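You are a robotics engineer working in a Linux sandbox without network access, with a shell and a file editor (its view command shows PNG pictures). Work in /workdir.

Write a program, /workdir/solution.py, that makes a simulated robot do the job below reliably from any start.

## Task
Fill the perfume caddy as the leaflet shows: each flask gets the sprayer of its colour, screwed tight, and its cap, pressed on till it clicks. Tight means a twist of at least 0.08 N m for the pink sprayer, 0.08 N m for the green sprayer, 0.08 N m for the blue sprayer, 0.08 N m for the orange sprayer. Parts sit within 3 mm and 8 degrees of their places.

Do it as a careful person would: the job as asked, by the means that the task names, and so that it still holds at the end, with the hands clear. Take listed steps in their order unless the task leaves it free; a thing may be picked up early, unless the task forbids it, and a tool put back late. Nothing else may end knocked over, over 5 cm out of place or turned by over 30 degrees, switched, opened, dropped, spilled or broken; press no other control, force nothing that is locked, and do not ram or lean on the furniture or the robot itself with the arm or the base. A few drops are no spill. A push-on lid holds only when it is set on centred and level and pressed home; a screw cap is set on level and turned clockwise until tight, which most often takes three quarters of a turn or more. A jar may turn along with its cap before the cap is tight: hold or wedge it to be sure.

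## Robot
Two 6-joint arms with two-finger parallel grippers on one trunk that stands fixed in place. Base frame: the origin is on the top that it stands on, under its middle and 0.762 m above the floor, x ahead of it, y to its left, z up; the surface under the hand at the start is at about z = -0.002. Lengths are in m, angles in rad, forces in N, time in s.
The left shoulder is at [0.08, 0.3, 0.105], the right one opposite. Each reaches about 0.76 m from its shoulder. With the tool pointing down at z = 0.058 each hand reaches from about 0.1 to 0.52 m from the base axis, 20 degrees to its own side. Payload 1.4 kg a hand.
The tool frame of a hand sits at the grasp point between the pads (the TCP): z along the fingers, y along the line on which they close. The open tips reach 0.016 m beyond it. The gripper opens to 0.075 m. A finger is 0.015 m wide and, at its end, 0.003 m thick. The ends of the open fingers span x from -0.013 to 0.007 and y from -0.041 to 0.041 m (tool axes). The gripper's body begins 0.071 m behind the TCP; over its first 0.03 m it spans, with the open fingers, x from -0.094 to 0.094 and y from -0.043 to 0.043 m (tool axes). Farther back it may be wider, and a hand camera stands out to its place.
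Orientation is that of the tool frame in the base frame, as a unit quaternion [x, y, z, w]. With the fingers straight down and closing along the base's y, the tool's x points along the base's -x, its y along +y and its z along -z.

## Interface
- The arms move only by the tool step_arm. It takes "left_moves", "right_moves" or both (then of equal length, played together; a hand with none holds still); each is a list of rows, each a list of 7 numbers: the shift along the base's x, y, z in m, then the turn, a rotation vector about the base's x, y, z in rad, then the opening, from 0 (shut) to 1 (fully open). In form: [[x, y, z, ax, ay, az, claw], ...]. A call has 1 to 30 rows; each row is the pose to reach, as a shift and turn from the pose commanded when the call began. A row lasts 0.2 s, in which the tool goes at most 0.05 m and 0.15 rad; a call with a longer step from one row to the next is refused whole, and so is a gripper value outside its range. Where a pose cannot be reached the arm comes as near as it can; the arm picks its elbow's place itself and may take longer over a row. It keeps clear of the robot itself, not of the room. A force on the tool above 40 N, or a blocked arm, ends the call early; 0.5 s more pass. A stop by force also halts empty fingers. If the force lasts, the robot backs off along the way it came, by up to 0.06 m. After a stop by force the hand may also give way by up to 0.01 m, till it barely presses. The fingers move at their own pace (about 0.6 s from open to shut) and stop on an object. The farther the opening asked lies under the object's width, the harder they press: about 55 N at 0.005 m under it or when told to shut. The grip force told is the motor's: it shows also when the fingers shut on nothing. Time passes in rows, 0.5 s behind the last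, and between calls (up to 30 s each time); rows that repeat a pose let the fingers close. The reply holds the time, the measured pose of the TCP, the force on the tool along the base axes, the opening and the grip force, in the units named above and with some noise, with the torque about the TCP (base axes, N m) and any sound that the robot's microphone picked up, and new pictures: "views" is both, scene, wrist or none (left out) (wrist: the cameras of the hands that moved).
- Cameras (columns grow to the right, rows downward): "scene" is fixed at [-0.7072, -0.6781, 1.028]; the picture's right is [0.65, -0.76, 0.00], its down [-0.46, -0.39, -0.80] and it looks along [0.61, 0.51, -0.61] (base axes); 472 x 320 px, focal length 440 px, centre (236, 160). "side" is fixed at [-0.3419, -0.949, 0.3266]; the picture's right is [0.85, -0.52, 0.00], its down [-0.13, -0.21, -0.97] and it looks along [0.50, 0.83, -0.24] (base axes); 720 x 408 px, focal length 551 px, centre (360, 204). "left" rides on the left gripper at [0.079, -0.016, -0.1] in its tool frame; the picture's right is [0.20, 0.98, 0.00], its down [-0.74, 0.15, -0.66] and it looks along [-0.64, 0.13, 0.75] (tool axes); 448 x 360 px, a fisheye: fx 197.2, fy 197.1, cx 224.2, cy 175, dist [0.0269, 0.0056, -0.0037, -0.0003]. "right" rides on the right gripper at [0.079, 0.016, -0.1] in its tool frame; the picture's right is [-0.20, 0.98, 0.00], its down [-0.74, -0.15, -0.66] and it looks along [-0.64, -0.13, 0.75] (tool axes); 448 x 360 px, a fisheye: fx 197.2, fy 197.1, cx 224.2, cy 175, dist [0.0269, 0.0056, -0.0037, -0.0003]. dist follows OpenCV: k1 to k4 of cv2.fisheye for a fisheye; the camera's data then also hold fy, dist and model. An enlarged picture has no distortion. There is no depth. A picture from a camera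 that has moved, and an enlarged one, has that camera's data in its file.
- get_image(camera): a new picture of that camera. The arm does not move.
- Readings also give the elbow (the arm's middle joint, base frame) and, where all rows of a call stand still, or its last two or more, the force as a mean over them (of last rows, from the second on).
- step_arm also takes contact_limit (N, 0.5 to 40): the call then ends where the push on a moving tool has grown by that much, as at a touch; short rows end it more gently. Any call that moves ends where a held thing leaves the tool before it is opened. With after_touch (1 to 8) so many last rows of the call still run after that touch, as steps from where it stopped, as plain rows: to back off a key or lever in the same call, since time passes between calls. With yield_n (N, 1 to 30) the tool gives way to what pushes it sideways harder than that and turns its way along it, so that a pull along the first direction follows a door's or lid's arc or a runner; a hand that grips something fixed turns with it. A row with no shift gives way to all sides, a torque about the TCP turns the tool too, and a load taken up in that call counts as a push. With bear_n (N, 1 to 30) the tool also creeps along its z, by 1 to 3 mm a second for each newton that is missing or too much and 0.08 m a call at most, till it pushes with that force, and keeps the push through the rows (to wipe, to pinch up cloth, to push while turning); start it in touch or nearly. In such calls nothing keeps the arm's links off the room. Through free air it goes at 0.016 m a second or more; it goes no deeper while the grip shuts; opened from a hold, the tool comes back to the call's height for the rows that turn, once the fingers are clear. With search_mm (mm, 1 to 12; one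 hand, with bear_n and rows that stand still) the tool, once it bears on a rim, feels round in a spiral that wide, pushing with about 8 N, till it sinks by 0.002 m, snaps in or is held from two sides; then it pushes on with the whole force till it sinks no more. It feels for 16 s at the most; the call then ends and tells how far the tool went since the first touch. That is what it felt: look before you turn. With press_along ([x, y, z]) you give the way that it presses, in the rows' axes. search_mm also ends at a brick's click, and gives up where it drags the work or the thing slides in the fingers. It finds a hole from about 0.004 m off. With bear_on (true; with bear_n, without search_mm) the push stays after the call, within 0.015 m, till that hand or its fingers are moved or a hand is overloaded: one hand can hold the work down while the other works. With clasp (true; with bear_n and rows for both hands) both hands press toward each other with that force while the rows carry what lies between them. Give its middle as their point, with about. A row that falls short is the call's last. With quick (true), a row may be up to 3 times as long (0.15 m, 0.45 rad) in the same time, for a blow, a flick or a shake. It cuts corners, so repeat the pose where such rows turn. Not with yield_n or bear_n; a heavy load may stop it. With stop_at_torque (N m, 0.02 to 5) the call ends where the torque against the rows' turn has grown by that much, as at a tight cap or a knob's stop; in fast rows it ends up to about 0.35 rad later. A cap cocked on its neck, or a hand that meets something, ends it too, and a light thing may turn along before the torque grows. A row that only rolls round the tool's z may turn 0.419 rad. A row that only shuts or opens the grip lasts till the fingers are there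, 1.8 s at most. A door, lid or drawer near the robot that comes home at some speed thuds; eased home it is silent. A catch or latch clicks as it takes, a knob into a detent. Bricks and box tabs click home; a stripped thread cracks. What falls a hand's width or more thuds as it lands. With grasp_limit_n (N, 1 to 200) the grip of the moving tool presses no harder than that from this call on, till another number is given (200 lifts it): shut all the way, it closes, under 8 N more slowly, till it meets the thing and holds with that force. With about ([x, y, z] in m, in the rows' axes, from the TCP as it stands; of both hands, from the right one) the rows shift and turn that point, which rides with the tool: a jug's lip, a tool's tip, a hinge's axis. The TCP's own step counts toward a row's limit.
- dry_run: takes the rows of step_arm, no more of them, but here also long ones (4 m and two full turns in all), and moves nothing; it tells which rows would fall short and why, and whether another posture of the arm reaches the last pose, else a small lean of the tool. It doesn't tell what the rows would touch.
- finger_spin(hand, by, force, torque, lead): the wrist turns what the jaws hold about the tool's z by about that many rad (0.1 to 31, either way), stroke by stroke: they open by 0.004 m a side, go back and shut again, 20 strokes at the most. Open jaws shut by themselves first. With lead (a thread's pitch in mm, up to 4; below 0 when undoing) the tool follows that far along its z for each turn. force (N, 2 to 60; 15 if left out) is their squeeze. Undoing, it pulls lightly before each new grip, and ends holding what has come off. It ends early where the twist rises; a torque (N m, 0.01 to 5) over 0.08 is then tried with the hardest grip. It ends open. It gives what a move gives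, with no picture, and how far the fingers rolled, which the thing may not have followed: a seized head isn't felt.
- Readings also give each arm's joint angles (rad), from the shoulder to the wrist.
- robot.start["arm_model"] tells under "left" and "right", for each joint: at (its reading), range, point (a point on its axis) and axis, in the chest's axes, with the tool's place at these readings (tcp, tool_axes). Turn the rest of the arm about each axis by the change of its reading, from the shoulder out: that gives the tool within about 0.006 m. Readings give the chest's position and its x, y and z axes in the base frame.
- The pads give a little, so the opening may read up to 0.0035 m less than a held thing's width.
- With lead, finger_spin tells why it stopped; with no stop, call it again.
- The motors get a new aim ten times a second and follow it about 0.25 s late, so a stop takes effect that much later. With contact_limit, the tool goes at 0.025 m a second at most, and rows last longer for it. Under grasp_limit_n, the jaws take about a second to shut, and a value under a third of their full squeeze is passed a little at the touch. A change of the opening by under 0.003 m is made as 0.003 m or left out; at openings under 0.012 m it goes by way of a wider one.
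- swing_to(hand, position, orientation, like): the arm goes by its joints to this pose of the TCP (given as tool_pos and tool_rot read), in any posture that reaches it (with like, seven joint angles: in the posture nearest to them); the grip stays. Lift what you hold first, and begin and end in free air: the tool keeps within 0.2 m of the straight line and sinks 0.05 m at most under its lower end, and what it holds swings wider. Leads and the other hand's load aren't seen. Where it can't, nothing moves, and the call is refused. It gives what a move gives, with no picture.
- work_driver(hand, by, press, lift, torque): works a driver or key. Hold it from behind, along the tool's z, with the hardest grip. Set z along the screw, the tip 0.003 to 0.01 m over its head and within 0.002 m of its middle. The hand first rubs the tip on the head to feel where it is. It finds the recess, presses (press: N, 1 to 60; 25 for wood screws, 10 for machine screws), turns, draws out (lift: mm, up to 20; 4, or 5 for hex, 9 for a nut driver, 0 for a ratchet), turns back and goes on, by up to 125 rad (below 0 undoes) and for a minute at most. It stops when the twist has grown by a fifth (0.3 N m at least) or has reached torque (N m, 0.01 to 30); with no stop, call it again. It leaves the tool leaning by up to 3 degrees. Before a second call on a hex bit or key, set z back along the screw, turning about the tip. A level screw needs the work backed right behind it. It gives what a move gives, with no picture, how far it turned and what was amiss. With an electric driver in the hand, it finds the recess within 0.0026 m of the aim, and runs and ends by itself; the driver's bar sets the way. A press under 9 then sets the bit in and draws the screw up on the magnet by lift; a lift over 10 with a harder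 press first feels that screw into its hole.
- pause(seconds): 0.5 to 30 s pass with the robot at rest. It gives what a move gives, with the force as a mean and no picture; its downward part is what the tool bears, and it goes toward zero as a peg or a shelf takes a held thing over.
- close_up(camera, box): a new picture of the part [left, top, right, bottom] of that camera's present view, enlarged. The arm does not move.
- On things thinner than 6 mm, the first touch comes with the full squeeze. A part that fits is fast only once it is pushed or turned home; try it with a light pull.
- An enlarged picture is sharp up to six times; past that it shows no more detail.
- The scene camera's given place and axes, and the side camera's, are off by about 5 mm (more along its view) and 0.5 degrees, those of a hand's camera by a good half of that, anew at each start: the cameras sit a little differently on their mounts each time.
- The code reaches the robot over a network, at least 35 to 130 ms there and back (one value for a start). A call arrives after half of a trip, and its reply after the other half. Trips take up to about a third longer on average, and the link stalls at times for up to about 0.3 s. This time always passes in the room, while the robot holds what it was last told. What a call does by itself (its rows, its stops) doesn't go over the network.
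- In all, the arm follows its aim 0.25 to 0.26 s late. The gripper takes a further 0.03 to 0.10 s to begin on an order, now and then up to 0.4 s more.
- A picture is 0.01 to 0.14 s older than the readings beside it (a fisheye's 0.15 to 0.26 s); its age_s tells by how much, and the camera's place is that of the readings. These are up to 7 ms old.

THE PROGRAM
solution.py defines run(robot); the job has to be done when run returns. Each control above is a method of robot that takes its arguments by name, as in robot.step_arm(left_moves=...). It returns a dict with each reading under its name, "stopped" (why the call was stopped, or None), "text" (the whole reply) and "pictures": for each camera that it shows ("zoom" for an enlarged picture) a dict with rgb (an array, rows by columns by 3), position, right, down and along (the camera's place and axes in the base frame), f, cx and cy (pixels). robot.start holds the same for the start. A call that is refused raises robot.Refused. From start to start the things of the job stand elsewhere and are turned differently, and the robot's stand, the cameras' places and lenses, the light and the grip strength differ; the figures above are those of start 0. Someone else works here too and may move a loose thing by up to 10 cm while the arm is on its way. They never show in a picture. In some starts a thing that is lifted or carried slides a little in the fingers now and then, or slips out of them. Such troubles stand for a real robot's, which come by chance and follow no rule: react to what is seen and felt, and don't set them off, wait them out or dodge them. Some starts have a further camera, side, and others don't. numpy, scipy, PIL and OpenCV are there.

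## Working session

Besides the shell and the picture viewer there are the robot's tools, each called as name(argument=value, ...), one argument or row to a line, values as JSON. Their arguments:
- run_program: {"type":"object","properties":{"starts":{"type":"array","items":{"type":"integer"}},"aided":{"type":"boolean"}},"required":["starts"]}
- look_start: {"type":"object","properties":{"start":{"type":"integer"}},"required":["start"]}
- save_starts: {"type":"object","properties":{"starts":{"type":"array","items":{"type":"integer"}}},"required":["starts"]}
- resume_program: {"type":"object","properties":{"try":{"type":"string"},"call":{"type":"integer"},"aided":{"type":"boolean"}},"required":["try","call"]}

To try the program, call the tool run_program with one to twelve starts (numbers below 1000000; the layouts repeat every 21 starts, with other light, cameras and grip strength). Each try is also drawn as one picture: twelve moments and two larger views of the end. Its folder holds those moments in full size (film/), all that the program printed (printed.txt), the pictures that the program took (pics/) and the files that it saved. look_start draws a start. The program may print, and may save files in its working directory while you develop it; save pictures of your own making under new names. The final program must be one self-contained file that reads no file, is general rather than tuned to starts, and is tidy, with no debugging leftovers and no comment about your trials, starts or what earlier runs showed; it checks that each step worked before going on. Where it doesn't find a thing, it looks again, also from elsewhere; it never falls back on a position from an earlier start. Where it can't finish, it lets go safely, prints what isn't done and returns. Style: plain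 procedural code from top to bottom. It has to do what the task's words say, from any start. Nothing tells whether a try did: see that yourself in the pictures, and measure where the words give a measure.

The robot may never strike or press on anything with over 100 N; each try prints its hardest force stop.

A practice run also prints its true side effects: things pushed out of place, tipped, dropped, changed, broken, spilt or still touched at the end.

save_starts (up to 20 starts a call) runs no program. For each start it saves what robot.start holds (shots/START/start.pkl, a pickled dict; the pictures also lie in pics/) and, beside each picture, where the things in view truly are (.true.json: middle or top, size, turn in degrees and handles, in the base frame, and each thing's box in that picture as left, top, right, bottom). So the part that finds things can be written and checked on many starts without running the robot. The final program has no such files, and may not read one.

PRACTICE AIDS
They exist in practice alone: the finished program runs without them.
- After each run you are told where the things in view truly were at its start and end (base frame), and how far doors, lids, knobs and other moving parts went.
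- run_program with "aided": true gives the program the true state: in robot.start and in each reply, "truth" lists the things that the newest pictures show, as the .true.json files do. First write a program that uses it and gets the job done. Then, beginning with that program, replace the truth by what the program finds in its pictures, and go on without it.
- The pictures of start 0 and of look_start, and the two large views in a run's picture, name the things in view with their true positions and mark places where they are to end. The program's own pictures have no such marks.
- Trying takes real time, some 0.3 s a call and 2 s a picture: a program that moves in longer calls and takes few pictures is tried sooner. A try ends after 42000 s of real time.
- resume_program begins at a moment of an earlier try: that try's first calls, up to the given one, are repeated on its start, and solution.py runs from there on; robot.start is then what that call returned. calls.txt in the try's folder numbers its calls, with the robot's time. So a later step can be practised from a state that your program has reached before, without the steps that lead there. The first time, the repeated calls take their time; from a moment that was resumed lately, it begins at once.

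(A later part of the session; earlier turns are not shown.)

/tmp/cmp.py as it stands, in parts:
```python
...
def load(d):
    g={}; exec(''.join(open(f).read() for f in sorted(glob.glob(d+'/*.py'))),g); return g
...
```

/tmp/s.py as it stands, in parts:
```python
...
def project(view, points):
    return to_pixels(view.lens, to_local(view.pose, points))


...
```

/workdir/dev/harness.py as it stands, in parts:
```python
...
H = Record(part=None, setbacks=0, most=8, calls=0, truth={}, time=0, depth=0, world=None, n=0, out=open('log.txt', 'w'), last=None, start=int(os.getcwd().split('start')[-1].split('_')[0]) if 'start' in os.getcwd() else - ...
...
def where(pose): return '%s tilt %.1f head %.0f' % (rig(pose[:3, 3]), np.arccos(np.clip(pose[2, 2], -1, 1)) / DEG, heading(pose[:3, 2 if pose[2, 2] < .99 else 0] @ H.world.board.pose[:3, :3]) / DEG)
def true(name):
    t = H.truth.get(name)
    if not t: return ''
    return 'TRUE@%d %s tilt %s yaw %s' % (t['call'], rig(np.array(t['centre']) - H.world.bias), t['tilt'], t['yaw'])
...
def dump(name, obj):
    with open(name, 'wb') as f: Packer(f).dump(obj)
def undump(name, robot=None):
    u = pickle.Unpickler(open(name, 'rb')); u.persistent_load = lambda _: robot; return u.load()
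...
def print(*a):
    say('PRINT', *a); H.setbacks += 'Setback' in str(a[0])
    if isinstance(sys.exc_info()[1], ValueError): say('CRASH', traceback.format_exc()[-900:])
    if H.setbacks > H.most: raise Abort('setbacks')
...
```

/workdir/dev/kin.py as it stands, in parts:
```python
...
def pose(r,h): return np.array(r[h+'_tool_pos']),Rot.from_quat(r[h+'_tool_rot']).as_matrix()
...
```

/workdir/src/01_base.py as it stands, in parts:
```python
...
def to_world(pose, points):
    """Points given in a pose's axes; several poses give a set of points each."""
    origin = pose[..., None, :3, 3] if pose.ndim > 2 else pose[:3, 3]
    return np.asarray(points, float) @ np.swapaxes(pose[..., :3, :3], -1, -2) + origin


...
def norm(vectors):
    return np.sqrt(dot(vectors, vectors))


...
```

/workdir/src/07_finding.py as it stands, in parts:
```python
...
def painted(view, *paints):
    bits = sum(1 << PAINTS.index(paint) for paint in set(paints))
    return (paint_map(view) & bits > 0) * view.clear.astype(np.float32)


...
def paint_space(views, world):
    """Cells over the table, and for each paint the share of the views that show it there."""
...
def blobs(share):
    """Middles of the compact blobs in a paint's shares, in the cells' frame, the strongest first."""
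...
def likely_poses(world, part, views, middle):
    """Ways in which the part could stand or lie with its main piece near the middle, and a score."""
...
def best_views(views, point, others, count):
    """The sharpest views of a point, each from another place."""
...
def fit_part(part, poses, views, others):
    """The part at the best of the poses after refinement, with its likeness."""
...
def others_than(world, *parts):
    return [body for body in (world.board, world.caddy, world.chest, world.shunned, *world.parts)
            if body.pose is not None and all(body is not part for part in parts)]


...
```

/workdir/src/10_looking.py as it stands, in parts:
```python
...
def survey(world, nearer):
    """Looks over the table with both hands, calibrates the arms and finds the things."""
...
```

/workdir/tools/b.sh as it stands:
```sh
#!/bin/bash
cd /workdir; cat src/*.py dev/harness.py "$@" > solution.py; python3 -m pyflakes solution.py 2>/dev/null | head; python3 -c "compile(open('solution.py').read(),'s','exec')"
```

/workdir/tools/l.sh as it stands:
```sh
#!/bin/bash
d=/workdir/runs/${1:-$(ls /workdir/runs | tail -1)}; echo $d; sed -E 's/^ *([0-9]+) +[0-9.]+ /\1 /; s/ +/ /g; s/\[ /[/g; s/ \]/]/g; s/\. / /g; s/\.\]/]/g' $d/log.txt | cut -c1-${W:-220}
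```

```bash
cd /workdir
cat > dev/survey_only.py <<'E'


# ---- survey only: keep its views for offline work
_sightings = sightings
def sightings(world, part, views, space):
    H.kept = (views, space)
    return _sightings(world, part, views, space)
def fill_caddy(world):
    views, space = H.kept
    for v in views:
        for k in list(vars(v)):
            if k not in ('rgb', 'pose', 'lens', 'arm', 'clear'): H.dropped = getattr(H, 'dropped', set()) | {k}; delattr(v, k)
    say('dropped', H.dropped)
    dump('survey.pkl', (world, views, H.truth))
E
cat src/03_camera.py src/05_edges.py; df -h /workdir | tail -1; du -sh runs data; python3 - <<'E'
import json,glob
for s in range(21):
    seen={}
    for f in glob.glob(f'/workdir/shots/{s}/pics/*.true.json')+glob.glob(f'/workdir/shots/{s}/*.true.json'):
        d=json.load(open(f)); d=d if isinstance(d,list) else d.get('things',d)
        for t in d: seen[t['name']]=t
    if not seen: continue
    print(s,[(n,t.get('centre'),t.get('tilt')) for n,t in seen.items() if ('orange' in n or 'dropper' in n or 'funnel' in n)])
E
```

```text
# ---------------------------------------------------------------- pictures

def lens_gain(lens, angle):
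    return np.polyval([*lens["dist"][::-1], 1], angle ** 2)


def to_pixels(lens, points):
    """Array coordinates (column, row) of points in the camera's axes."""
    if lens.get("model") == "fisheye":
        radius = norm(points[..., :2]) + 1e-12
        angle = np.minimum(np.arctan2(radius, points[..., 2]), 1.5)
        scale = angle * lens_gain(lens, angle) / radius
    else:
        scale = 1 / np.maximum(points[..., 2], 1e-3)
    focal = np.array([lens["f"], lens.get("fy", lens["f"])])
    return points[..., :2] * scale[..., None] * focal + [lens["cx"] - 0.5, lens["cy"] - 0.5]


def to_rays(lens, pixels):
    flat = (pixels - np.array([lens["cx"] - 0.5, lens["cy"] - 0.5])) / [lens["f"], lens.get("fy", lens["f"])]
    if lens.get("model") == "fisheye":
        radius = angle = norm(flat) + 1e-12
        for _ in range(5):
            angle = radius / lens_gain(lens, angle)
        flat = flat * (np.tan(np.minimum(angle, 1.5)) / radius)[..., None]
    return unit(np.concatenate([flat, np.ones_like(flat[..., :1])], -1))


def project(view, points):
    return to_pixels(view.lens, to_local(view.pose, points))


def look_up(image, pixels):
    flat = pixels.reshape(-1, 2).astype(np.float32)
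    sheet = np.pad(flat, ((0, 512 - len(flat) % 512), (0, 0))).reshape(-1, 512, 2)
    values = cv2.remap(image, sheet, None, cv2.INTER_LINEAR, borderMode=cv2.BORDER_REPLICATE)
    return values.reshape((-1,) + image.shape[2:])[:len(flat)].reshape(pixels.shape[:-1] + image.shape[2:])


def in_picture(view, points):
    local = to_local(view.pose, points)
    return (look_up(view.clear, to_pixels(view.lens, local)) > 0) & (local[..., 2] > 0.01)


def cover(view, clouds, margin=0.012):
    """The pixels that convex clouds of points cover, with a margin given as an angle."""
    image = np.ones(view.rgb.shape[:2], np.uint8)
    for points in clouds:
        points = points[to_local(view.pose, points)[:, 2] > 0.01]
        if len(points):
            cv2.fillConvexPoly(image, cv2.convexHull(np.clip(project(view, points), -3e4, 3e4).astype(np.int32)), 0)
    return cv2.distanceTransform(image, cv2.DIST_L2, 3) <= margin * view.lens["f"]


def make_view(arm, picture):
    """A picture with its camera's pose and a mask of the pixels that show the room."""
    view = Record(arm=arm, lens=picture, rgb=np.ascontiguousarray(picture["rgb"]), pose=tool(arm) @ arm.mount)
    clear = ~cover(view, edge_clouds(hand_bodies(tool(arm), arm.width)))
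    if picture.get("model") == "fisheye":
        rows, columns = np.indices(clear.shape)
        clear &= np.hypot(rows - picture["cy"], columns - picture["cx"]) < 1.12 * picture["f"]
    view.clear = np.pad(clear[3:-3, 3:-3], 3).astype(np.uint8)
    return view


def wide_view(arm):
    return make_view(arm, arm.robot.get_image(camera=arm.name)["pictures"][arm.name])


def zoom_view(arm, box):
    reply = arm.robot.close_up(camera=arm.name, box=[int(edge) for edge in box])
    return make_view(arm, reply["pictures"]["zoom"])


def view_of(arm, points, border=5):
    """An enlarged picture that holds the points, or None if they are out of sight."""
    height, width = arm.lens["rgb"].shape[:2]
    pixels = to_pixels(arm.lens, to_local(tool(arm) @ arm.mount, points))
    middle, half = (pixels.max(0) + pixels.min(0)) / 2, np.maximum(np.ptp(pixels, axis=0) / 2 + border, 24)
    low, high = np.maximum(middle - half, 0), np.minimum(middle + half, [width, height])
    return zoom_view(arm, [*low, *high]) if (high - low).min() > 16 else None


# ---------------------------------------------------------------- matching shapes to pictures

def outline(view, body, others=()):
    """The body's edge samples that the view shows, with their directions across the edges."""
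    eye = view.pose[:3, 3]
    points, along, first, second = np.moveaxis(body.samples @ body.pose[:3, :3].T, 1, 0)
    points = points + body.pose[:3, 3]
    sight = unit(eye - points)
    facing = (dot(first, sight) > 0).astype(int) + (dot(second, sight) > 0)
    shown = ((facing == 1) | (facing == 2) & (dot(first, second) < 0.85)) & (np.abs(dot(along, sight)) < 0.95)
    shown &= in_picture(view, points)
    shown[shown] = ~hidden((points + 2 * MM * sight * ~body.opaque[:, None])[shown], eye, [body, *others])
    across = unit(np.cross(along, sight))
    across *= np.sign(dot(across, first + second))[:, None]
    return Record(points=points[shown], along=along[shown], across=across[shown], index=np.flatnonzero(shown),
                  paints=np.where(facing == 1, body.paints, 0)[shown],
                  grain=(norm(eye - points) / view.lens["f"])[shown])


STEPS, FAR_REACHES = np.linspace(-1, 1, 49), (16 * MM, 8 * MM, 4 * MM)


def edge_profiles(view, edges, reach):
    """How much the picture looks like the edge, at STEPS of the reach across each sample."""
    middle = project(view, edges.points)
    across = project(view, edges.points + edges.across * reach) - middle
    along = project(view, edges.points + edges.along * 0.5 * MM) - middle
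    pixels = middle[:, None] + across[:, None] * STEPS[:, None]
    rgb = np.mean([look_up(view.rgb, pixels + k * along[:, None]) for k in (-1, 0, 1)], 0, dtype=np.float32)
    step = reach * (STEPS[1] - STEPS[0])
    blur = max(1.0, 0.7 * np.median(edges.grain) / step)
    slope = norm(ndimage.gaussian_filter1d(np.log(rgb + 15), blur, axis=1, order=1, mode="nearest")) * 2.5 * blur
    before, after = np.roll(slope, 1, 1), np.roll(slope, -1, 1)
    peak = (slope > before) & (slope >= after) & (np.abs(STEPS) < 0.99)
    edges.offsets = reach * STEPS + peak * step * (after - before) / (4 * slope - 2 * (after + before) + 1e-9)
    edges.strength = peak * slope ** 2 / (slope ** 2 + 0.12 ** 2 + (0.3 * slope.max(1, keepdims=True)) ** 2)
    if edges.paints.any():
        paint = (look_up(paint_map(view), pixels.round()) >> edges.paints[:, None] & 1).astype(np.float32)
        paint, gap = ndimage.gaussian_filter1d(paint, 0.5 * MM / step, axis=1), round(1.3 * MM / step)
        inside, outside = [paint.take(np.arange(len(STEPS)) + shift, 1, mode="clip") for shift in (-gap, gap)]
        fits = inside * (1 - outside * (edges.paints < PAINTS.index("white"))[:, None])
        edges.strength *= np.where(edges.paints[:, None], 0.2 + 0.8 * fits, 0.8)
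    return edges


def gather_edges(views, body, reach, others=()):
    found = []
    for number, view in enumerate(views):
        edges = outline(view, body, others)
        if len(edges.points) > 5:
            edges.view = np.full(len(edges.points), number)
            found.append(vars(edge_profiles(view, edges, reach)))
    return Record(**{key: np.concatenate([each[key] for each in found]) for key in found[0]}) if found else None


def nearest_edges(edges, expected, tolerance):
    """Offset and weight of the best picture edge near where each sample is expected."""
    tolerance = np.hypot(tolerance, 0.7 * edges.grain)
    merit = edges.strength * np.exp(-0.5 * ((edges.offsets - expected[:, None]) / tolerance[:, None]) ** 2)
    best = np.arange(len(merit)), merit.argmax(1)
    return edges.offsets[best], merit[best]


def edge_noise(edges):
    return 4 * np.hypot(0.15 * MM, 0.4 * edges.grain)


def levers(edges, origin):
    return np.c_[edges.across, np.cross(edges.points - origin, edges.across)]


def refine(body, views, spread, reaches=(4 * MM, 2 * MM), others=()):
    """Moves the body onto the edges in the views, about as far as the spread allows."""
    prior, support = body.pose, 0.0
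    for reach in reaches:
        edges = gather_edges(views, body, reach, others)
        if edges is None:
            return 0.0
        slopes, step = levers(edges, body.pose[:3, 3]), np.zeros(6)
        for tolerance in np.geomspace(0.5, 0.12, 10) * reach:
            offsets, merit = nearest_edges(edges, slopes @ step, tolerance)
            weighted = slopes.T * merit / edge_noise(edges) ** 2
            step = np.linalg.solve(weighted @ slopes + np.diag(spread ** -2.0),
                                   weighted @ offsets - difference(body.pose, prior) / spread ** 2)
        body.pose, support = nudged(body.pose, step), merit.mean()
    return support
/dev/vda        252G   18G   65G  22% /
16G	runs
70M	data
0 [('orange scent flask', [0.262, -0.395, 0.038], 0), ('little funnel', [0.457, -0.231, 0.019], 15), ('dropper', [0.278, -0.338, 0.03], 0), ('orange sprayer', [0.373, -0.046, 0.014], 90), ('orange flask cap', [0.254, -0.454, 0.017], 0)]
1 [('orange scent flask', [0.206, -0.429, 0.039], 0), ('little funnel', [0.364, -0.361, 0.023], 0), ('dropper', [0.422, -0.113, 0.032], 0), ('orange sprayer', [0.419, -0.164, 0.016], 90), ('orange flask cap', [0.352, -0.453, 0.019], 0)]
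2 [('orange scent flask', [0.421, -0.445, 0.037], 0), ('little funnel', [0.406, -0.212, 0.021], 0), ('dropper', [0.357, -0.31, 0.03], 0), ('orange sprayer', [0.398, -0.045, 0.045], 0), ('orange flask cap', [0.259, -0.418, 0.017], 0)]
3 [('orange scent flask', [0.376, -0.359, 0.037], 0), ('little funnel', [0.451, -0.335, 0.021], 0), ('dropper', [0.438, -0.2, 0.03], 0), ('orange sprayer', [0.434, -0.14, 0.014], 90), ('orange flask cap', [0.451, -0.395, 0.017], 0)]
4 [('orange scent flask', [0.278, -0.42, 0.039], 0), ('little funnel', [0.351, -0.177, 0.023], 0), ('dropper', [0.311, -0.331, 0.031], 0), ('orange sprayer', [0.409, -0.146, 0.015], 90), ('orange flask cap', [0.414, -0.383, 0.016], 19)]
5 [('orange scent flask', [0.26, -0.422, 0.037], 0), ('little funnel', [0.36, -0.202, 0.021], 0), ('dropper', [0.381, -0.099, 0.03], 0), ('orange sprayer', [0.356, -0.252, 0.014], 90), ('orange flask cap', [0.41, -0.466, 0.009], 90)]
6 [('orange scent flask', [0.239, -0.379, 0.033], 0), ('little funnel', [0.445, -0.308, 0.017], 0), ('dropper', [0.238, -0.316, 0.025], 0), ('orange sprayer', [0.385, -0.066, 0.009], 90), ('orange flask cap', [0.337, -0.402, 0.012], 0)]
7 [('orange scent flask', [0.463, -0.416, 0.03], 0), ('little funnel', [0.402, -0.156, 0.014], 0), ('dropper', [0.407, -0.22, 0.023], 0), ('orange sprayer', [0.419, -0.085, 0.007], 90), ('orange flask cap', [0.493, -0.472, 0.004], 0)]
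8 [('orange scent flask', [0.38, -0.355, 0.04], 0), ('little funnel', [0.387, -0.166, 0.024], 0), ('dropper', [0.407, -0.071, 0.032], 0), ('orange sprayer', [0.389, -0.029, 0.016], 90), ('orange flask cap', [0.2, -0.37, 0.02], 0)]
9 [('orange scent flask', [0.516, -0.416, 0.012], 90), ('little funnel', [0.411, -0.15, 0.022], 0), ('dropper', [0.384, -0.294, 0.031], 0), ('orange sprayer', [0.412, -0.041, 0.046], 0), ('orange flask cap', [0.411, -0.393, 0.018], 0)]
10 [('orange scent flask', [0.366, -0.363, 0.034], 0), ('little funnel', [0.439, -0.198, 0.018], 0), ('dropper', [0.419, -0.329, 0.026], 0), ('orange sprayer', [0.391, -0.142, 0.01], 90), ('orange flask cap', [0.479, -0.423, 0.013], 0)]
11 [('orange scent flask', [0.17, -0.444, 0.034], 0), ('little funnel', [0.393, -0.352, 0.018], 0), ('dropper', [0.211, -0.375, 0.027], 0), ('orange sprayer', [0.433, -0.249, 0.005], 90), ('orange flask cap', [0.271, -0.412, 0.014], 0)]
12 [('orange scent flask', [0.284, -0.438, 0.035], 0), ('little funnel', [0.379, -0.241, 0.019], 0), ('dropper', [0.404, -0.342, 0.027], 0), ('orange sprayer', [0.205, -0.112, 0.011], 90), ('orange flask cap', [0.189, -0.444, 0.015], 0)]
13 [('orange scent flask', [0.329, -0.375, 0.033], 0), ('little funnel', [0.348, -0.234, 0.017], 0), ('dropper', [0.412, -0.268, 0.02], 0), ('orange sprayer', [0.402, -0.059, 0.01], 90), ('orange flask cap', [0.28, -0.456, 0.013], 0)]
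14 [('orange scent flask', [0.25, -0.358, 0.031], 0), ('little funnel', [0.404, -0.175, 0.015], 0), ('dropper', [0.367, -0.233, 0.023], 0), ('orange sprayer', [0.401, -0.079, 0.007], 90), ('orange flask cap', [0.446, -0.275, 0.008], 17)]
15 [('orange scent flask', [0.518, -0.356, 0.004], 90), ('little funnel', [0.443, -0.208, 0.014], 0), ('dropper', [0.41, -0.074, 0.023], 0), ('orange sprayer', [0.386, -0.12, 0.007], 90), ('orange flask cap', [0.411, -0.437, 0.01], 0)]
16 [('orange scent flask', [0.293, -0.386, 0.039], 0), ('little funnel', [0.454, -0.237, 0.021], 18), ('dropper', [0.357, -0.355, 0.031], 0), ('orange sprayer', [0.433, -0.128, 0.015], 90), ('orange flask cap', [0.339, -0.443, 0.018], 0)]
18 [('orange scent flask', [0.32, -0.411, 0.032], 0), ('little funnel', [0.393, -0.232, 0.016], 0), ('dropper', [0.217, -0.357, 0.024], 0), ('orange sprayer', [0.426, -0.284, 0.008], 90), ('orange flask cap', [0.425, -0.472, 0.009], 18)]
19 [('orange scent flask', [0.446, -0.417, 0.008], 90), ('little funnel', [0.406, -0.185, 0.018], 0), ('dropper', [0.349, -0.18, 0.026], 0), ('orange sprayer', [0.349, -0.118, 0.01], 90), ('orange flask cap', [0.218, -0.444, 0.013], 0)]
```

```bash
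cd /workdir && tools/b.sh dev/survey_only.py
```

```text
(no output)
```

run_program(
  starts=[145,135,141,131,133,124],
  aided=true,
)

```text
start 145: the program ran to its end; ended at 114 s after 134 calls; force stops 0; side effects: none; picture: runs/050_start145/film.png
truly, at the start (base frame, m): pink scent flask middle [0.224, 0.154, 0.034], turned -117.0 degrees; green scent flask middle [0.28, 0.14, 0.034], turned 132.0 degrees; blue scent flask middle [0.318, -0.44, 0.034], turned -44.0 degrees; orange scent flask middle [0.446, -0.417, 0.008], turned 69.0 degrees; little funnel middle [0.406, -0.185, 0.018], turned 99.0 degrees; dropper middle [0.349, -0.18, 0.026], turned -178.0 degrees; pink sprayer middle [0.456, 0.28, 0.01], turned -28.0 degrees; pink flask cap middle [0.235, 0.298, 0.013], turned -119.0 degrees; green sprayer middle [0.255, 0.221, 0.01], turned 78.0 degrees; green flask cap middle [0.362, 0.3, 0.013], turned 169.0 degrees; blue sprayer middle [0.424, -0.085, 0.01], turned -49.0 degrees; blue flask cap middle [0.393, -0.479, 0.013], turned 46.0 degrees; orange sprayer middle [0.349, -0.118, 0.01], turned -44.0 degrees; orange flask cap middle [0.218, -0.444, 0.013], turned 1.0 degrees; nail polish cap middle [0.526, 0.293, 0.039], turned -88.0 degrees; nail polish cap middle [0.51, 0.214, 0.039], turned -97.0 degrees
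truly, at the end (base frame, m): pink scent flask middle [0.224, 0.154, 0.034], turned -117.0 degrees; green scent flask middle [0.28, 0.14, 0.034], turned 132.0 degrees; blue scent flask middle [0.318, -0.44, 0.034], turned -44.0 degrees; orange scent flask middle [0.446, -0.417, 0.008], turned 69.0 degrees; little funnel middle [0.406, -0.185, 0.018], turned 99.0 degrees; dropper middle [0.349, -0.18, 0.026], turned -178.0 degrees; pink sprayer middle [0.456, 0.28, 0.01], turned -28.0 degrees; pink flask cap middle [0.235, 0.298, 0.013], turned -119.0 degrees; green sprayer middle [0.255, 0.221, 0.01], turned 78.0 degrees; green flask cap middle [0.362, 0.3, 0.013], turned 169.0 degrees; blue sprayer middle [0.424, -0.085, 0.01], turned -49.0 degrees; blue flask cap middle [0.393, -0.479, 0.013], turned 46.0 degrees; orange sprayer middle [0.349, -0.118, 0.01], turned -44.0 degrees; orange flask cap middle [0.218, -0.444, 0.013], turned 1.0 degrees; face wash tube cap middle [0.192, -0.528, 0.025], turned 84.0 degrees; face wash tube middle [0.273, -0.537, 0.01], turned 84.0 degrees
setbacks 0 unfinished ['pink flask', 'green flask', 'blue flask', 'orange flask', 'pink sprayer', 'green sprayer', 'blue sprayer', 'orange sprayer', 'pink cap', 'green cap', 'blue cap', 'orange cap', 'funnel', 'dropper'] MB 269 cpu 37

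start 135: the program ran to its end; ended at 115 s after 134 calls; force stops 0; side effects: none; picture: runs/050_start135/film.png
truly, at the start (base frame, m): pink scent flask middle [0.291, 0.328, 0.039], turned -9.0 degrees; green scent flask middle [0.229, 0.21, 0.039], turned 29.0 degrees; blue scent flask middle [0.34, -0.403, 0.039], turned 63.0 degrees; orange scent flask middle [0.516, -0.416, 0.013], turned 70.0 degrees; little funnel middle [0.411, -0.15, 0.023], turned 93.0 degrees; dropper middle [0.384, -0.294, 0.032], turned -117.0 degrees; pink sprayer middle [0.258, 0.259, 0.016], turned -103.0 degrees; pink flask cap middle [0.363, 0.281, 0.019], turned 75.0 degrees; green sprayer middle [0.232, 0.301, 0.016], turned 121.0 degrees; green flask cap middle [0.305, 0.258, 0.019], turned -147.0 degrees; blue sprayer middle [0.46, -0.331, 0.016], turned -107.0 degrees; blue flask cap middle [0.285, -0.4, 0.019], turned 131.0 degrees; orange sprayer middle [0.412, -0.041, 0.047], turned -89.0 degrees; orange flask cap middle [0.411, -0.393, 0.019], turned -113.0 degrees; nail polish cap middle [0.511, 0.25, 0.044], turned -92.0 degrees; nail polish cap middle [0.521, 0.33, 0.044], turned -83.0 degrees
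truly, at the end (base frame, m): pink scent flask middle [0.291, 0.328, 0.039], turned -9.0 degrees; green scent flask middle [0.229, 0.21, 0.039], turned 29.0 degrees; blue scent flask middle [0.34, -0.403, 0.039], turned 63.0 degrees; orange scent flask middle [0.516, -0.416, 0.013], turned 70.0 degrees; little funnel middle [0.411, -0.15, 0.023], turned 93.0 degrees; dropper middle [0.384, -0.294, 0.032], turned -117.0 degrees; pink sprayer middle [0.258, 0.259, 0.016], turned -103.0 degrees; pink flask cap middle [0.363, 0.281, 0.019], turned 75.0 degrees; green sprayer middle [0.232, 0.301, 0.016], turned 121.0 degrees; green flask cap middle [0.305, 0.258, 0.019], turned -147.0 degrees; blue sprayer middle [0.46, -0.331, 0.016], turned -107.0 degrees; blue flask cap middle [0.285, -0.4, 0.019], turned 131.0 degrees; orange sprayer middle [0.412, -0.041, 0.047], turned -89.0 degrees; orange flask cap middle [0.411, -0.393, 0.019], turned -113.0 degrees; face wash tube cap middle [0.259, -0.517, 0.031], turned 89.0 degrees; checked cloth middle [0.318, 0.477, 0.003], its own corners [[0.217, 0.363, 0.003], [0.423, 0.368, 0.003], [0.415, 0.581, 0.005], [0.207, 0.574, 0.002]], 98% lying open
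setbacks 0 unfinished ['pink flask', 'green flask', 'blue flask', 'orange flask', 'pink sprayer', 'green sprayer', 'blue sprayer', 'orange sprayer', 'pink cap', 'green cap', 'blue cap', 'orange cap', 'funnel', 'dropper'] MB 272 cpu 36

start 141: the program ran to its end; ended at 114 s after 134 calls; force stops 0; side effects: none; picture: runs/050_start141/film.png
truly, at the start (base frame, m): pink scent flask middle [0.227, 0.157, 0.034], turned -34.0 degrees; green scent flask middle [0.295, 0.3, 0.034], turned 153.0 degrees; blue scent flask middle [0.29, -0.371, 0.034], turned -175.0 degrees; orange scent flask middle [0.518, -0.356, 0.008], turned 122.0 degrees; little funnel middle [0.443, -0.208, 0.018], turned -29.0 degrees; dropper middle [0.41, -0.074, 0.027], turned 60.0 degrees; pink sprayer middle [0.354, 0.266, 0.011], turned 8.0 degrees; pink flask cap middle [0.356, 0.314, 0.014], turned 50.0 degrees; green sprayer middle [0.311, 0.152, 0.011], turned -129.0 degrees; green flask cap middle [0.235, 0.292, 0.014], turned -13.0 degrees; blue sprayer middle [0.491, -0.308, 0.005], turned 8.0 degrees; blue flask cap middle [0.403, -0.34, 0.014], turned 1.0 degrees; orange sprayer middle [0.386, -0.12, 0.011], turned -175.0 degrees; orange flask cap middle [0.411, -0.437, 0.014], turned 48.0 degrees; nail polish cap middle [0.494, 0.267, 0.039], turned -90.0 degrees; nail polish cap middle [0.499, 0.348, 0.039], turned -81.0 degrees
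truly, at the end (base frame, m): pink scent flask middle [0.227, 0.157, 0.034], turned -34.0 degrees; green scent flask middle [0.295, 0.3, 0.034], turned 153.0 degrees; blue scent flask middle [0.29, -0.371, 0.034], turned -175.0 degrees; orange scent flask middle [0.518, -0.356, 0.008], turned 122.0 degrees; little funnel middle [0.443, -0.208, 0.018], turned -29.0 degrees; dropper middle [0.41, -0.074, 0.027], turned 60.0 degrees; pink sprayer middle [0.354, 0.266, 0.011], turned 8.0 degrees; pink flask cap middle [0.356, 0.314, 0.014], turned 50.0 degrees; green sprayer middle [0.311, 0.152, 0.011], turned -129.0 degrees; green flask cap middle [0.235, 0.292, 0.014], turned -13.0 degrees; blue sprayer middle [0.491, -0.308, 0.005], turned 8.0 degrees; blue flask cap middle [0.403, -0.34, 0.014], turned 1.0 degrees; orange sprayer middle [0.386, -0.12, 0.011], turned -175.0 degrees; orange flask cap middle [0.411, -0.437, 0.014], turned 48.0 degrees; face wash tube cap middle [0.279, -0.511, 0.026], turned 91.0 degrees; checked cloth middle [0.29, 0.484, -0.002], its own corners [[0.195, 0.366, -0.002], [0.4, 0.381, -0.002], [0.382, 0.594, 0.0], [0.174, 0.576, -0.003]], 98% lying open
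setbacks 0 unfinished ['pink flask', 'green flask', 'blue flask', 'orange flask', 'pink sprayer', 'green sprayer', 'blue sprayer', 'orange sprayer', 'pink cap', 'green cap', 'blue cap', 'orange cap', 'funnel', 'dropper'] MB 273 cpu 38

start 131: the program ran to its end; ended at 112 s after 134 calls; force stops 0; side effects: none; picture: runs/050_start131/film.png
truly, at the start (base frame, m): pink scent flask middle [0.324, 0.29, 0.038], turned 155.0 degrees; green scent flask middle [0.244, 0.188, 0.038], turned -178.0 degrees; blue scent flask middle [0.182, -0.421, 0.038], turned 76.0 degrees; orange scent flask middle [0.26, -0.422, 0.038], turned 95.0 degrees; little funnel middle [0.36, -0.202, 0.022], turned 9.0 degrees; dropper middle [0.381, -0.099, 0.03], turned 175.0 degrees; pink sprayer middle [0.389, 0.291, 0.014], turned 132.0 degrees; pink flask cap middle [0.264, 0.241, 0.018], turned -3.0 degrees; green sprayer middle [0.38, 0.196, 0.014], turned -141.0 degrees; green flask cap middle [0.439, 0.292, 0.018], turned 141.0 degrees; blue sprayer middle [0.413, -0.189, 0.015], turned -103.0 degrees; blue flask cap middle [0.34, -0.467, 0.018], turned -108.0 degrees; orange sprayer middle [0.356, -0.252, 0.014], turned -124.0 degrees; orange flask cap middle [0.41, -0.466, 0.01], turned 88.0 degrees; nail polish cap middle [0.532, 0.284, 0.043], turned -89.0 degrees; nail polish cap middle [0.514, 0.205, 0.043], turned -98.0 degrees
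truly, at the end (base frame, m): pink scent flask middle [0.324, 0.29, 0.038], turned 155.0 degrees; green scent flask middle [0.244, 0.188, 0.038], turned -178.0 degrees; blue scent flask middle [0.182, -0.421, 0.038], turned 76.0 degrees; orange scent flask middle [0.26, -0.422, 0.038], turned 95.0 degrees; little funnel middle [0.36, -0.202, 0.022], turned 9.0 degrees; dropper middle [0.381, -0.099, 0.03], turned 175.0 degrees; pink sprayer middle [0.389, 0.291, 0.014], turned 132.0 degrees; pink flask cap middle [0.264, 0.241, 0.018], turned -3.0 degrees; green sprayer middle [0.38, 0.196, 0.014], turned -141.0 degrees; green flask cap middle [0.439, 0.292, 0.018], turned 141.0 degrees; blue sprayer middle [0.413, -0.189, 0.015], turned -103.0 degrees; blue flask cap middle [0.34, -0.467, 0.018], turned -108.0 degrees; orange sprayer middle [0.356, -0.252, 0.014], turned -124.0 degrees; orange flask cap middle [0.41, -0.466, 0.01], turned 88.0 degrees; face wash tube cap middle [0.184, -0.532, 0.03], turned 83.0 degrees; face wash tube middle [0.265, -0.543, 0.014], turned 83.0 degrees
setbacks 0 unfinished ['pink flask', 'green flask', 'blue flask', 'orange flask', 'pink sprayer', 'green sprayer', 'blue sprayer', 'orange sprayer', 'pink cap', 'green cap', 'blue cap', 'orange cap', 'funnel', 'dropper'] MB 265 cpu 39

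start 133: the program ran to its end; ended at 115 s after 134 calls; force stops 0; side effects: none; picture: runs/050_start133/film.png
truly, at the start (base frame, m): pink scent flask middle [0.258, 0.226, 0.032], turned 26.0 degrees; green scent flask middle [0.317, 0.204, 0.032], turned -112.0 degrees; blue scent flask middle [0.332, -0.44, 0.032], turned -74.0 degrees; orange scent flask middle [0.463, -0.416, 0.032], turned -58.0 degrees; little funnel middle [0.402, -0.156, 0.016], turned -63.0 degrees; dropper middle [0.407, -0.22, 0.025], turned -21.0 degrees; pink sprayer middle [0.274, 0.166, 0.009], turned 93.0 degrees; pink flask cap middle [0.332, 0.285, 0.012], turned 168.0 degrees; green sprayer middle [0.257, 0.294, 0.009], turned 24.0 degrees; green flask cap middle [0.211, 0.203, 0.012], turned 27.0 degrees; blue sprayer middle [0.449, -0.316, 0.009], turned 109.0 degrees; blue flask cap middle [0.364, -0.364, 0.012], turned -20.0 degrees; orange sprayer middle [0.419, -0.085, 0.009], turned 103.0 degrees; orange flask cap middle [0.493, -0.472, 0.006], turned -20.0 degrees; nail polish cap middle [0.492, 0.264, 0.037], turned -89.0 degrees; nail polish cap middle [0.496, 0.344, 0.037], turned -80.0 degrees
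truly, at the end (base frame, m): pink scent flask middle [0.258, 0.226, 0.032], turned 26.0 degrees; green scent flask middle [0.317, 0.204, 0.032], turned -112.0 degrees; blue scent flask middle [0.332, -0.44, 0.032], turned -74.0 degrees; orange scent flask middle [0.463, -0.416, 0.032], turned -58.0 degrees; little funnel middle [0.402, -0.156, 0.016], turned -63.0 degrees; dropper middle [0.407, -0.22, 0.025], turned -21.0 degrees; pink sprayer middle [0.274, 0.166, 0.009], turned 93.0 degrees; pink flask cap middle [0.332, 0.285, 0.012], turned 168.0 degrees; green sprayer middle [0.257, 0.294, 0.009], turned 24.0 degrees; green flask cap middle [0.211, 0.203, 0.012], turned 27.0 degrees; blue sprayer middle [0.449, -0.316, 0.009], turned 109.0 degrees; blue flask cap middle [0.364, -0.364, 0.012], turned -20.0 degrees; orange sprayer middle [0.419, -0.085, 0.009], turned 103.0 degrees; orange flask cap middle [0.493, -0.472, 0.006], turned -20.0 degrees; face wash tube cap middle [0.288, -0.517, 0.024], turned 92.0 degrees; checked cloth middle [0.285, 0.478, -0.004], its own corners [[0.191, 0.359, -0.004], [0.396, 0.376, -0.004], [0.375, 0.589, -0.002], [0.168, 0.568, -0.005]], 98% lying open
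setbacks 0 unfinished ['pink flask', 'green flask', 'blue flask', 'orange flask', 'pink sprayer', 'green sprayer', 'blue sprayer', 'orange sprayer', 'pink cap', 'green cap', 'blue cap', 'orange cap', 'funnel', 'dropper'] MB 268 cpu 39

start 124: the program ran to its end; ended at 112 s after 134 calls; force stops 0; side effects: none; picture: runs/050_start124/film.png
truly, at the start (base frame, m): pink scent flask middle [0.224, 0.154, 0.037], turned -117.0 degrees; green scent flask middle [0.28, 0.14, 0.037], turned 132.0 degrees; blue scent flask middle [0.318, -0.44, 0.037], turned -44.0 degrees; orange scent flask middle [0.446, -0.417, 0.011], turned 69.0 degrees; little funnel middle [0.406, -0.185, 0.021], turned 99.0 degrees; dropper middle [0.349, -0.18, 0.029], turned -178.0 degrees; pink sprayer middle [0.456, 0.28, 0.013], turned -28.0 degrees; pink flask cap middle [0.235, 0.298, 0.017], turned -119.0 degrees; green sprayer middle [0.255, 0.221, 0.013], turned 78.0 degrees; green flask cap middle [0.362, 0.3, 0.017], turned 169.0 degrees; blue sprayer middle [0.424, -0.085, 0.013], turned -49.0 degrees; blue flask cap middle [0.393, -0.479, 0.017], turned 46.0 degrees; orange sprayer middle [0.349, -0.118, 0.013], turned -44.0 degrees; orange flask cap middle [0.218, -0.444, 0.017], turned 1.0 degrees; nail polish cap middle [0.526, 0.293, 0.042], turned -88.0 degrees; nail polish cap middle [0.51, 0.214, 0.042], turned -97.0 degrees
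truly, at the end (base frame, m): pink scent flask middle [0.224, 0.154, 0.037], turned -117.0 degrees; green scent flask middle [0.28, 0.14, 0.037], turned 132.0 degrees; blue scent flask middle [0.318, -0.44, 0.037], turned -44.0 degrees; orange scent flask middle [0.446, -0.417, 0.011], turned 69.0 degrees; little funnel middle [0.406, -0.185, 0.021], turned 99.0 degrees; dropper middle [0.349, -0.18, 0.029], turned -178.0 degrees; pink sprayer middle [0.456, 0.28, 0.013], turned -28.0 degrees; pink flask cap middle [0.235, 0.298, 0.017], turned -119.0 degrees; green sprayer middle [0.255, 0.221, 0.013], turned 78.0 degrees; green flask cap middle [0.362, 0.3, 0.017], turned 169.0 degrees; blue sprayer middle [0.424, -0.085, 0.013], turned -49.0 degrees; blue flask cap middle [0.393, -0.479, 0.017], turned 46.0 degrees; orange sprayer middle [0.349, -0.118, 0.013], turned -44.0 degrees; orange flask cap middle [0.218, -0.444, 0.017], turned 1.0 degrees; face wash tube cap middle [0.192, -0.528, 0.029], turned 84.0 degrees; face wash tube middle [0.273, -0.537, 0.013], turned 84.0 degrees
setbacks 0 unfinished ['pink flask', 'green flask', 'blue flask', 'orange flask', 'pink sprayer', 'green sprayer', 'blue sprayer', 'orange sprayer', 'pink cap', 'green cap', 'blue cap', 'orange cap', 'funnel', 'dropper'] MB 267 cpu 39
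```

```bash
cd /workdir; for s in 145 135 141 131 133 124; do tools/l.sh 050_start$s | grep -E "orange|dropped" | cut -c1-170; done
cat > dev/fl.py <<'E'
import os, sys
os.makedirs('/tmp/w', exist_ok=True); os.chdir('/tmp/w')
import glob
exec(''.join(open(f).read() for f in sorted(glob.glob(os.environ.get('SRC', '/workdir/src') + '/*.py'))) + open('/workdir/dev/harness.py').read())
def load(name):
    w, views, truth = undump('/workdir/runs/%s/survey.pkl' % name); H.world = w; H.truth = truth
    return w, views
def true_mid(w, p): return np.array(H.truth[p.name]['centre']) - w.bias
def middle_of(p): return to_world(p.pose, (p.corners.min(0) + p.corners.max(0)) / 2)
def crop(v, point, half=.05, size=200, im=None):
    u = project(v, point[None])[0]; r = half / norm(v.pose[:3, 3] - point) * v.lens['f']
    M = np.array([[size / 2 / r, 0, size / 2 - u[0] * size / 2 / r], [0, size / 2 / r, size / 2 - u[1] * size / 2 / r]])
    return cv2.warpAffine(v.rgb[..., ::-1] if im is None else im, M, (size, size))
def paint_im(v):
    im = np.zeros(v.rgb.shape, np.uint8)
    im[painted(v, 'ground') > 0] = (90, 60, 0); im[painted(v, 'white') > 0] = (255, 255, 255); im[painted(v, 'orange') > 0] += np.array((0, 120, 255), np.uint8)
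    return im
E
cat > /tmp/a.py <<'E'
exec(open('/workdir/dev/fl.py').read())
rows=[]
for s in (145,124):
    w, views = load('050_start%d'%s); p=w.parts[3]; c=true_mid(w,p)
    for a in w.arms: print(s,a.name,'white',a.light.white,'table',a.light.table*100,'board',a.light.board*100, 'warm>%.2f'%(1.15 - a.light.table.min() / a.light.table.max()))
    near=best_views(views,c,others_than(w,p),6)
    rows+= [np.hstack([crop(v,c) for v in near]), np.hstack([crop(v,c,im=paint_im(v)) for v in near])]
cv2.imwrite('/tmp/a.png',np.vstack(rows))
E
python3 /tmp/a.py
```

```text
134 orange flask False TRUE@134 [232.7 191.4 -19.5] tilt 90 yaw 69.0
134 orange sprayer [-46.3 62.3 -17.6] tilt 90.7 head -40 mid [-58.5 72.7 -17.4] TRUE@134 [-58.5 72.9 -17.5] tilt 90 yaw -44.0
134 orange cap [275.5 -34 -14.2] tilt 0.5 head 120 mid [275.5 -34 -14] TRUE@134 [276.2 -34 -14.5] tilt 0 yaw 1.0
134 dropped {'paints'}
134 PRINT Not done: pink flask, green flask, blue flask, orange flask, pink sprayer, green sprayer, blue sprayer, orange sprayer, pink cap, green cap, blue cap, orange ca
134 orange flask False TRUE@134 [264.8 203.1 -20.5] tilt 90 yaw 70.0
134 orange sprayer [-112 105.2 30.3] tilt 0.3 head 87 mid [-112 105.2 14.3] TRUE@134 [-112 106.1 13.5] tilt 0 yaw -89.0
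134 orange cap [238.7 99.9 -15] tilt 1.0 head 89 mid [238.7 99.9 -14.8] TRUE@134 [239.9 98.6 -14.5] tilt 0 yaw -113.0
134 dropped {'paints'}
134 PRINT Not done: pink flask, green flask, blue flask, orange flask, pink sprayer, green sprayer, blue sprayer, orange sprayer, pink cap, green cap, blue cap, orange ca
134 orange flask [221.4 194.2 -19.5] tilt 87.5 head 118 mid [221.4 194.2 -19.5] TRUE@134 [219.3 196 -20.5] tilt 90 yaw 122.0
134 orange sprayer [-37.9 76.1 -17.6] tilt 90.6 head -179 mid [-21.9 76.4 -17.4] TRUE@134 [-23.1 76.3 -17.5] tilt 90 yaw -175.0
134 orange cap [296 83.9 -16.1] tilt 1.0 head -135 mid [296 83.9 -16] TRUE@134 [294.7 85 -14.5] tilt 0 yaw 48.0
134 dropped {'paints'}
134 PRINT Not done: pink flask, green flask, blue flask, orange flask, pink sprayer, green sprayer, blue sprayer, orange sprayer, pink cap, green cap, blue cap, orange ca
134 orange flask [244.2 11.9 6.2] tilt 0.2 head 100 mid [244.2 11.9 6.2] TRUE@134 [245 11.4 6.5] tilt 0 yaw 95.0
134 orange sprayer [59.2 78.1 -17.8] tilt 91.0 head -119 mid [66.9 92.1 -17.5] TRUE@134 [66.9 91.5 -17.5] tilt 90 yaw -124.0
134 orange cap [275.8 165.2 -22.7] tilt 92.5 head -86 mid [275.8 165 -22.7] TRUE@134 [275.1 164.7 -21.5] tilt 90 yaw 88.0
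134 dropped {'paints'}
134 PRINT Not done: pink flask, green flask, blue flask, orange flask, pink sprayer, green sprayer, blue sprayer, orange sprayer, pink cap, green cap, blue cap, orange ca
134 orange flask [273.6 128.8 6] tilt 0.3 head 118 mid [273.6 128.8 6] TRUE@134 [273.4 127.9 5.5] tilt 0 yaw -58.0
134 orange sprayer [-62 124.9 -17.5] tilt 91.1 head 99 mid [-59.5 109.1 -17.2] TRUE@134 [-60 108.8 -17.5] tilt 90 yaw 103.0
134 orange cap [331.9 154.3 -20.3] tilt 0.9 head 83 mid [331.9 154.3 -20.1] TRUE@134 [331.5 153.6 -20.5] tilt 0 yaw -20.0
134 dropped {'paints'}
134 PRINT Not done: pink flask, green flask, blue flask, orange flask, pink sprayer, green sprayer, blue sprayer, orange sprayer, pink cap, green cap, blue cap, orange ca
134 orange flask [228.2 178.6 -16.6] tilt 5.8 head 162 mid [228.2 178.6 -16.6] TRUE@134 [232.8 191.3 -19.5] tilt 90 yaw 69.0
134 orange sprayer [-46.3 62.3 -17.6] tilt 90.8 head -40 mid [-58.5 72.7 -17.4] TRUE@134 [-58.4 73 -17.5] tilt 90 yaw -44.0
134 orange cap [275.5 -34 -14.1] tilt 0.5 head 95 mid [275.5 -34 -13.9] TRUE@134 [276.2 -34.1 -13.5] tilt 0 yaw 1.0
134 dropped {'paints'}
134 PRINT Not done: pink flask, green flask, blue flask, orange flask, pink sprayer, green sprayer, blue sprayer, orange sprayer, pink cap, green cap, blue cap, orange ca
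```

View /tmp/a.png

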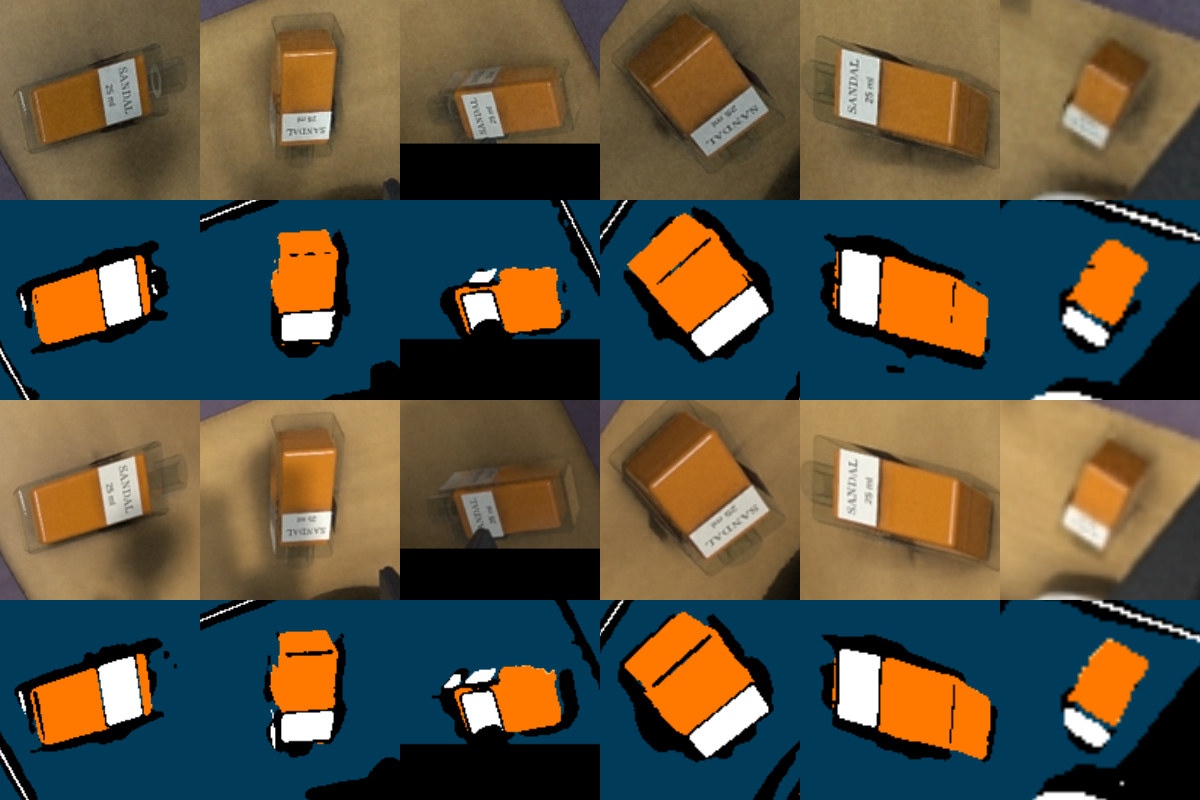

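```bash
cd /workdir && cat > /tmp/a.py <<'E'
exec(open('/workdir/dev/fl.py').read())
for s in (145,124,135):
    w, views = load('050_start%d'%s); p=w.parts[3]; c=true_mid(w,p); p.pose=None
    for q in w.parts[4:]: q.pose=None
    space=paint_space(views[::3],w); others=others_than(w,p)
    covered = sum(space[paint] for paint in {piece.paint for piece in p.solids} - {None})
    _print(s,'true',rig(c))
    for m in blobs(np.minimum(np.minimum(covered, space[None]), 1.4 * space[p.core.paint])):
        pt=to_world(w.origin,m)
        if norm(pt-c)<.05:
            near=best_views(views,pt,others,9); sc,poses=likely_poses(w,p,near[:6],pt)
            _print('  blob',m*1e3,'score %.2f'%sc)
            for P in poses:
                f=fit_part(p,[P],near,others); _print('     ',where(P),'->',where(f.pose),'%.2f'%f.likeness)
E
python3 /tmp/a.py
```

```text
145 true [232.7 191.4 -19.5]
  blob [226.4 175.5 -18.8] score 0.74
      [226.4 175.5   0. ] tilt 0.0 head 94 -> [227.5 176.5  -5.8] tilt 2.8 head 74 0.24
      [232.2 178.9   0. ] tilt 0.0 head 117 -> [232.4 177.4  -0.6] tilt 8.2 head 48 0.17
      [226.2 178.5   0. ] tilt 0.0 head 139 -> [227.  176.5  -4.9] tilt 3.1 head 159 0.22
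      [226.4 175.5   0. ] tilt 0.0 head 162 -> [227.6 176.8  -7. ] tilt 3.6 head 164 0.25
      [222.3 165.1 -19.8] tilt 90.0 head -110 -> [224.3 166.9 -21.4] tilt 99.1 head -107 0.24
      [225.3 173.4 -19.8] tilt 90.0 head 70 -> [226.8 175.5 -20.2] tilt 79.9 head 73 0.25
      [212.7 181.9 -19.8] tilt 90.0 head 166 -> [212.6 181.9 -18.8] tilt 84.6 head 163 0.20
124 true [232.8 191.3 -19.5]
  blob [226.7 175.6 -18.9] score 0.73
      [229.5 178.8   0. ] tilt 0.0 head 94 -> [228.4 179.9  -7.1] tilt 7.9 head 76 0.21
      [232.5 179.    0. ] tilt 0.0 head 117 -> [232.7 177.5   3.3] tilt 3.6 head 120 0.10
      [226.5 178.6   0. ] tilt 0.0 head 139 -> [227.7 177.   -6. ] tilt 3.2 head 157 0.21
      [226.7 175.6   0. ] tilt 0.0 head 162 -> [228.2 178.6 -16.6] tilt 5.8 head 162 0.25
      [222.7 165.3 -19.8] tilt 90.0 head -110 -> [224.5 166.5 -21.1] tilt 98.4 head -108 0.22
      [225.7 173.6 -19.8] tilt 90.0 head 70 -> [226.9 174.8 -19.7] tilt 91.4 head 72 0.24
      [213.  182.  -19.8] tilt 90.0 head 166 -> [214.7 184.8 -19.4] tilt 89.1 head 158 0.18
135 true [264.8 203.1 -20.5]
  blob [256.5 185.4 -19. ] score 0.65
      [259.5 185.3   0. ] tilt 0.0 head 89 -> [259.4 192.9  -7.8] tilt 10.9 head 44 0.23
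      [262.6 191.3   0. ] tilt 0.0 head 111 -> [262.4 189.1  -2.3] tilt 16.8 head 51 0.17
      [256.5 185.4   0. ] tilt 0.0 head 134 -> [258.2 186.3  -5.4] tilt 9.8 head -101 0.22
      [256.5 185.4   0. ] tilt 0.0 head 156 -> [259.5 191.6  -8.6] tilt 4.8 head 158 0.24
      [251.6 178.4 -19.8] tilt 90.0 head -115 -> [255.1 182.6 -24. ] tilt 106.7 head -110 0.23
      [255.3 186.4 -19.8] tilt 90.0 head 65 -> [257.5 188.7 -19.7] tilt 82.3 head 70 0.24
      [243.5 196.  -19.8] tilt 90.0 head 161 -> [245.5 196.5 -18.1] tilt 87.2 head 155 0.21
```

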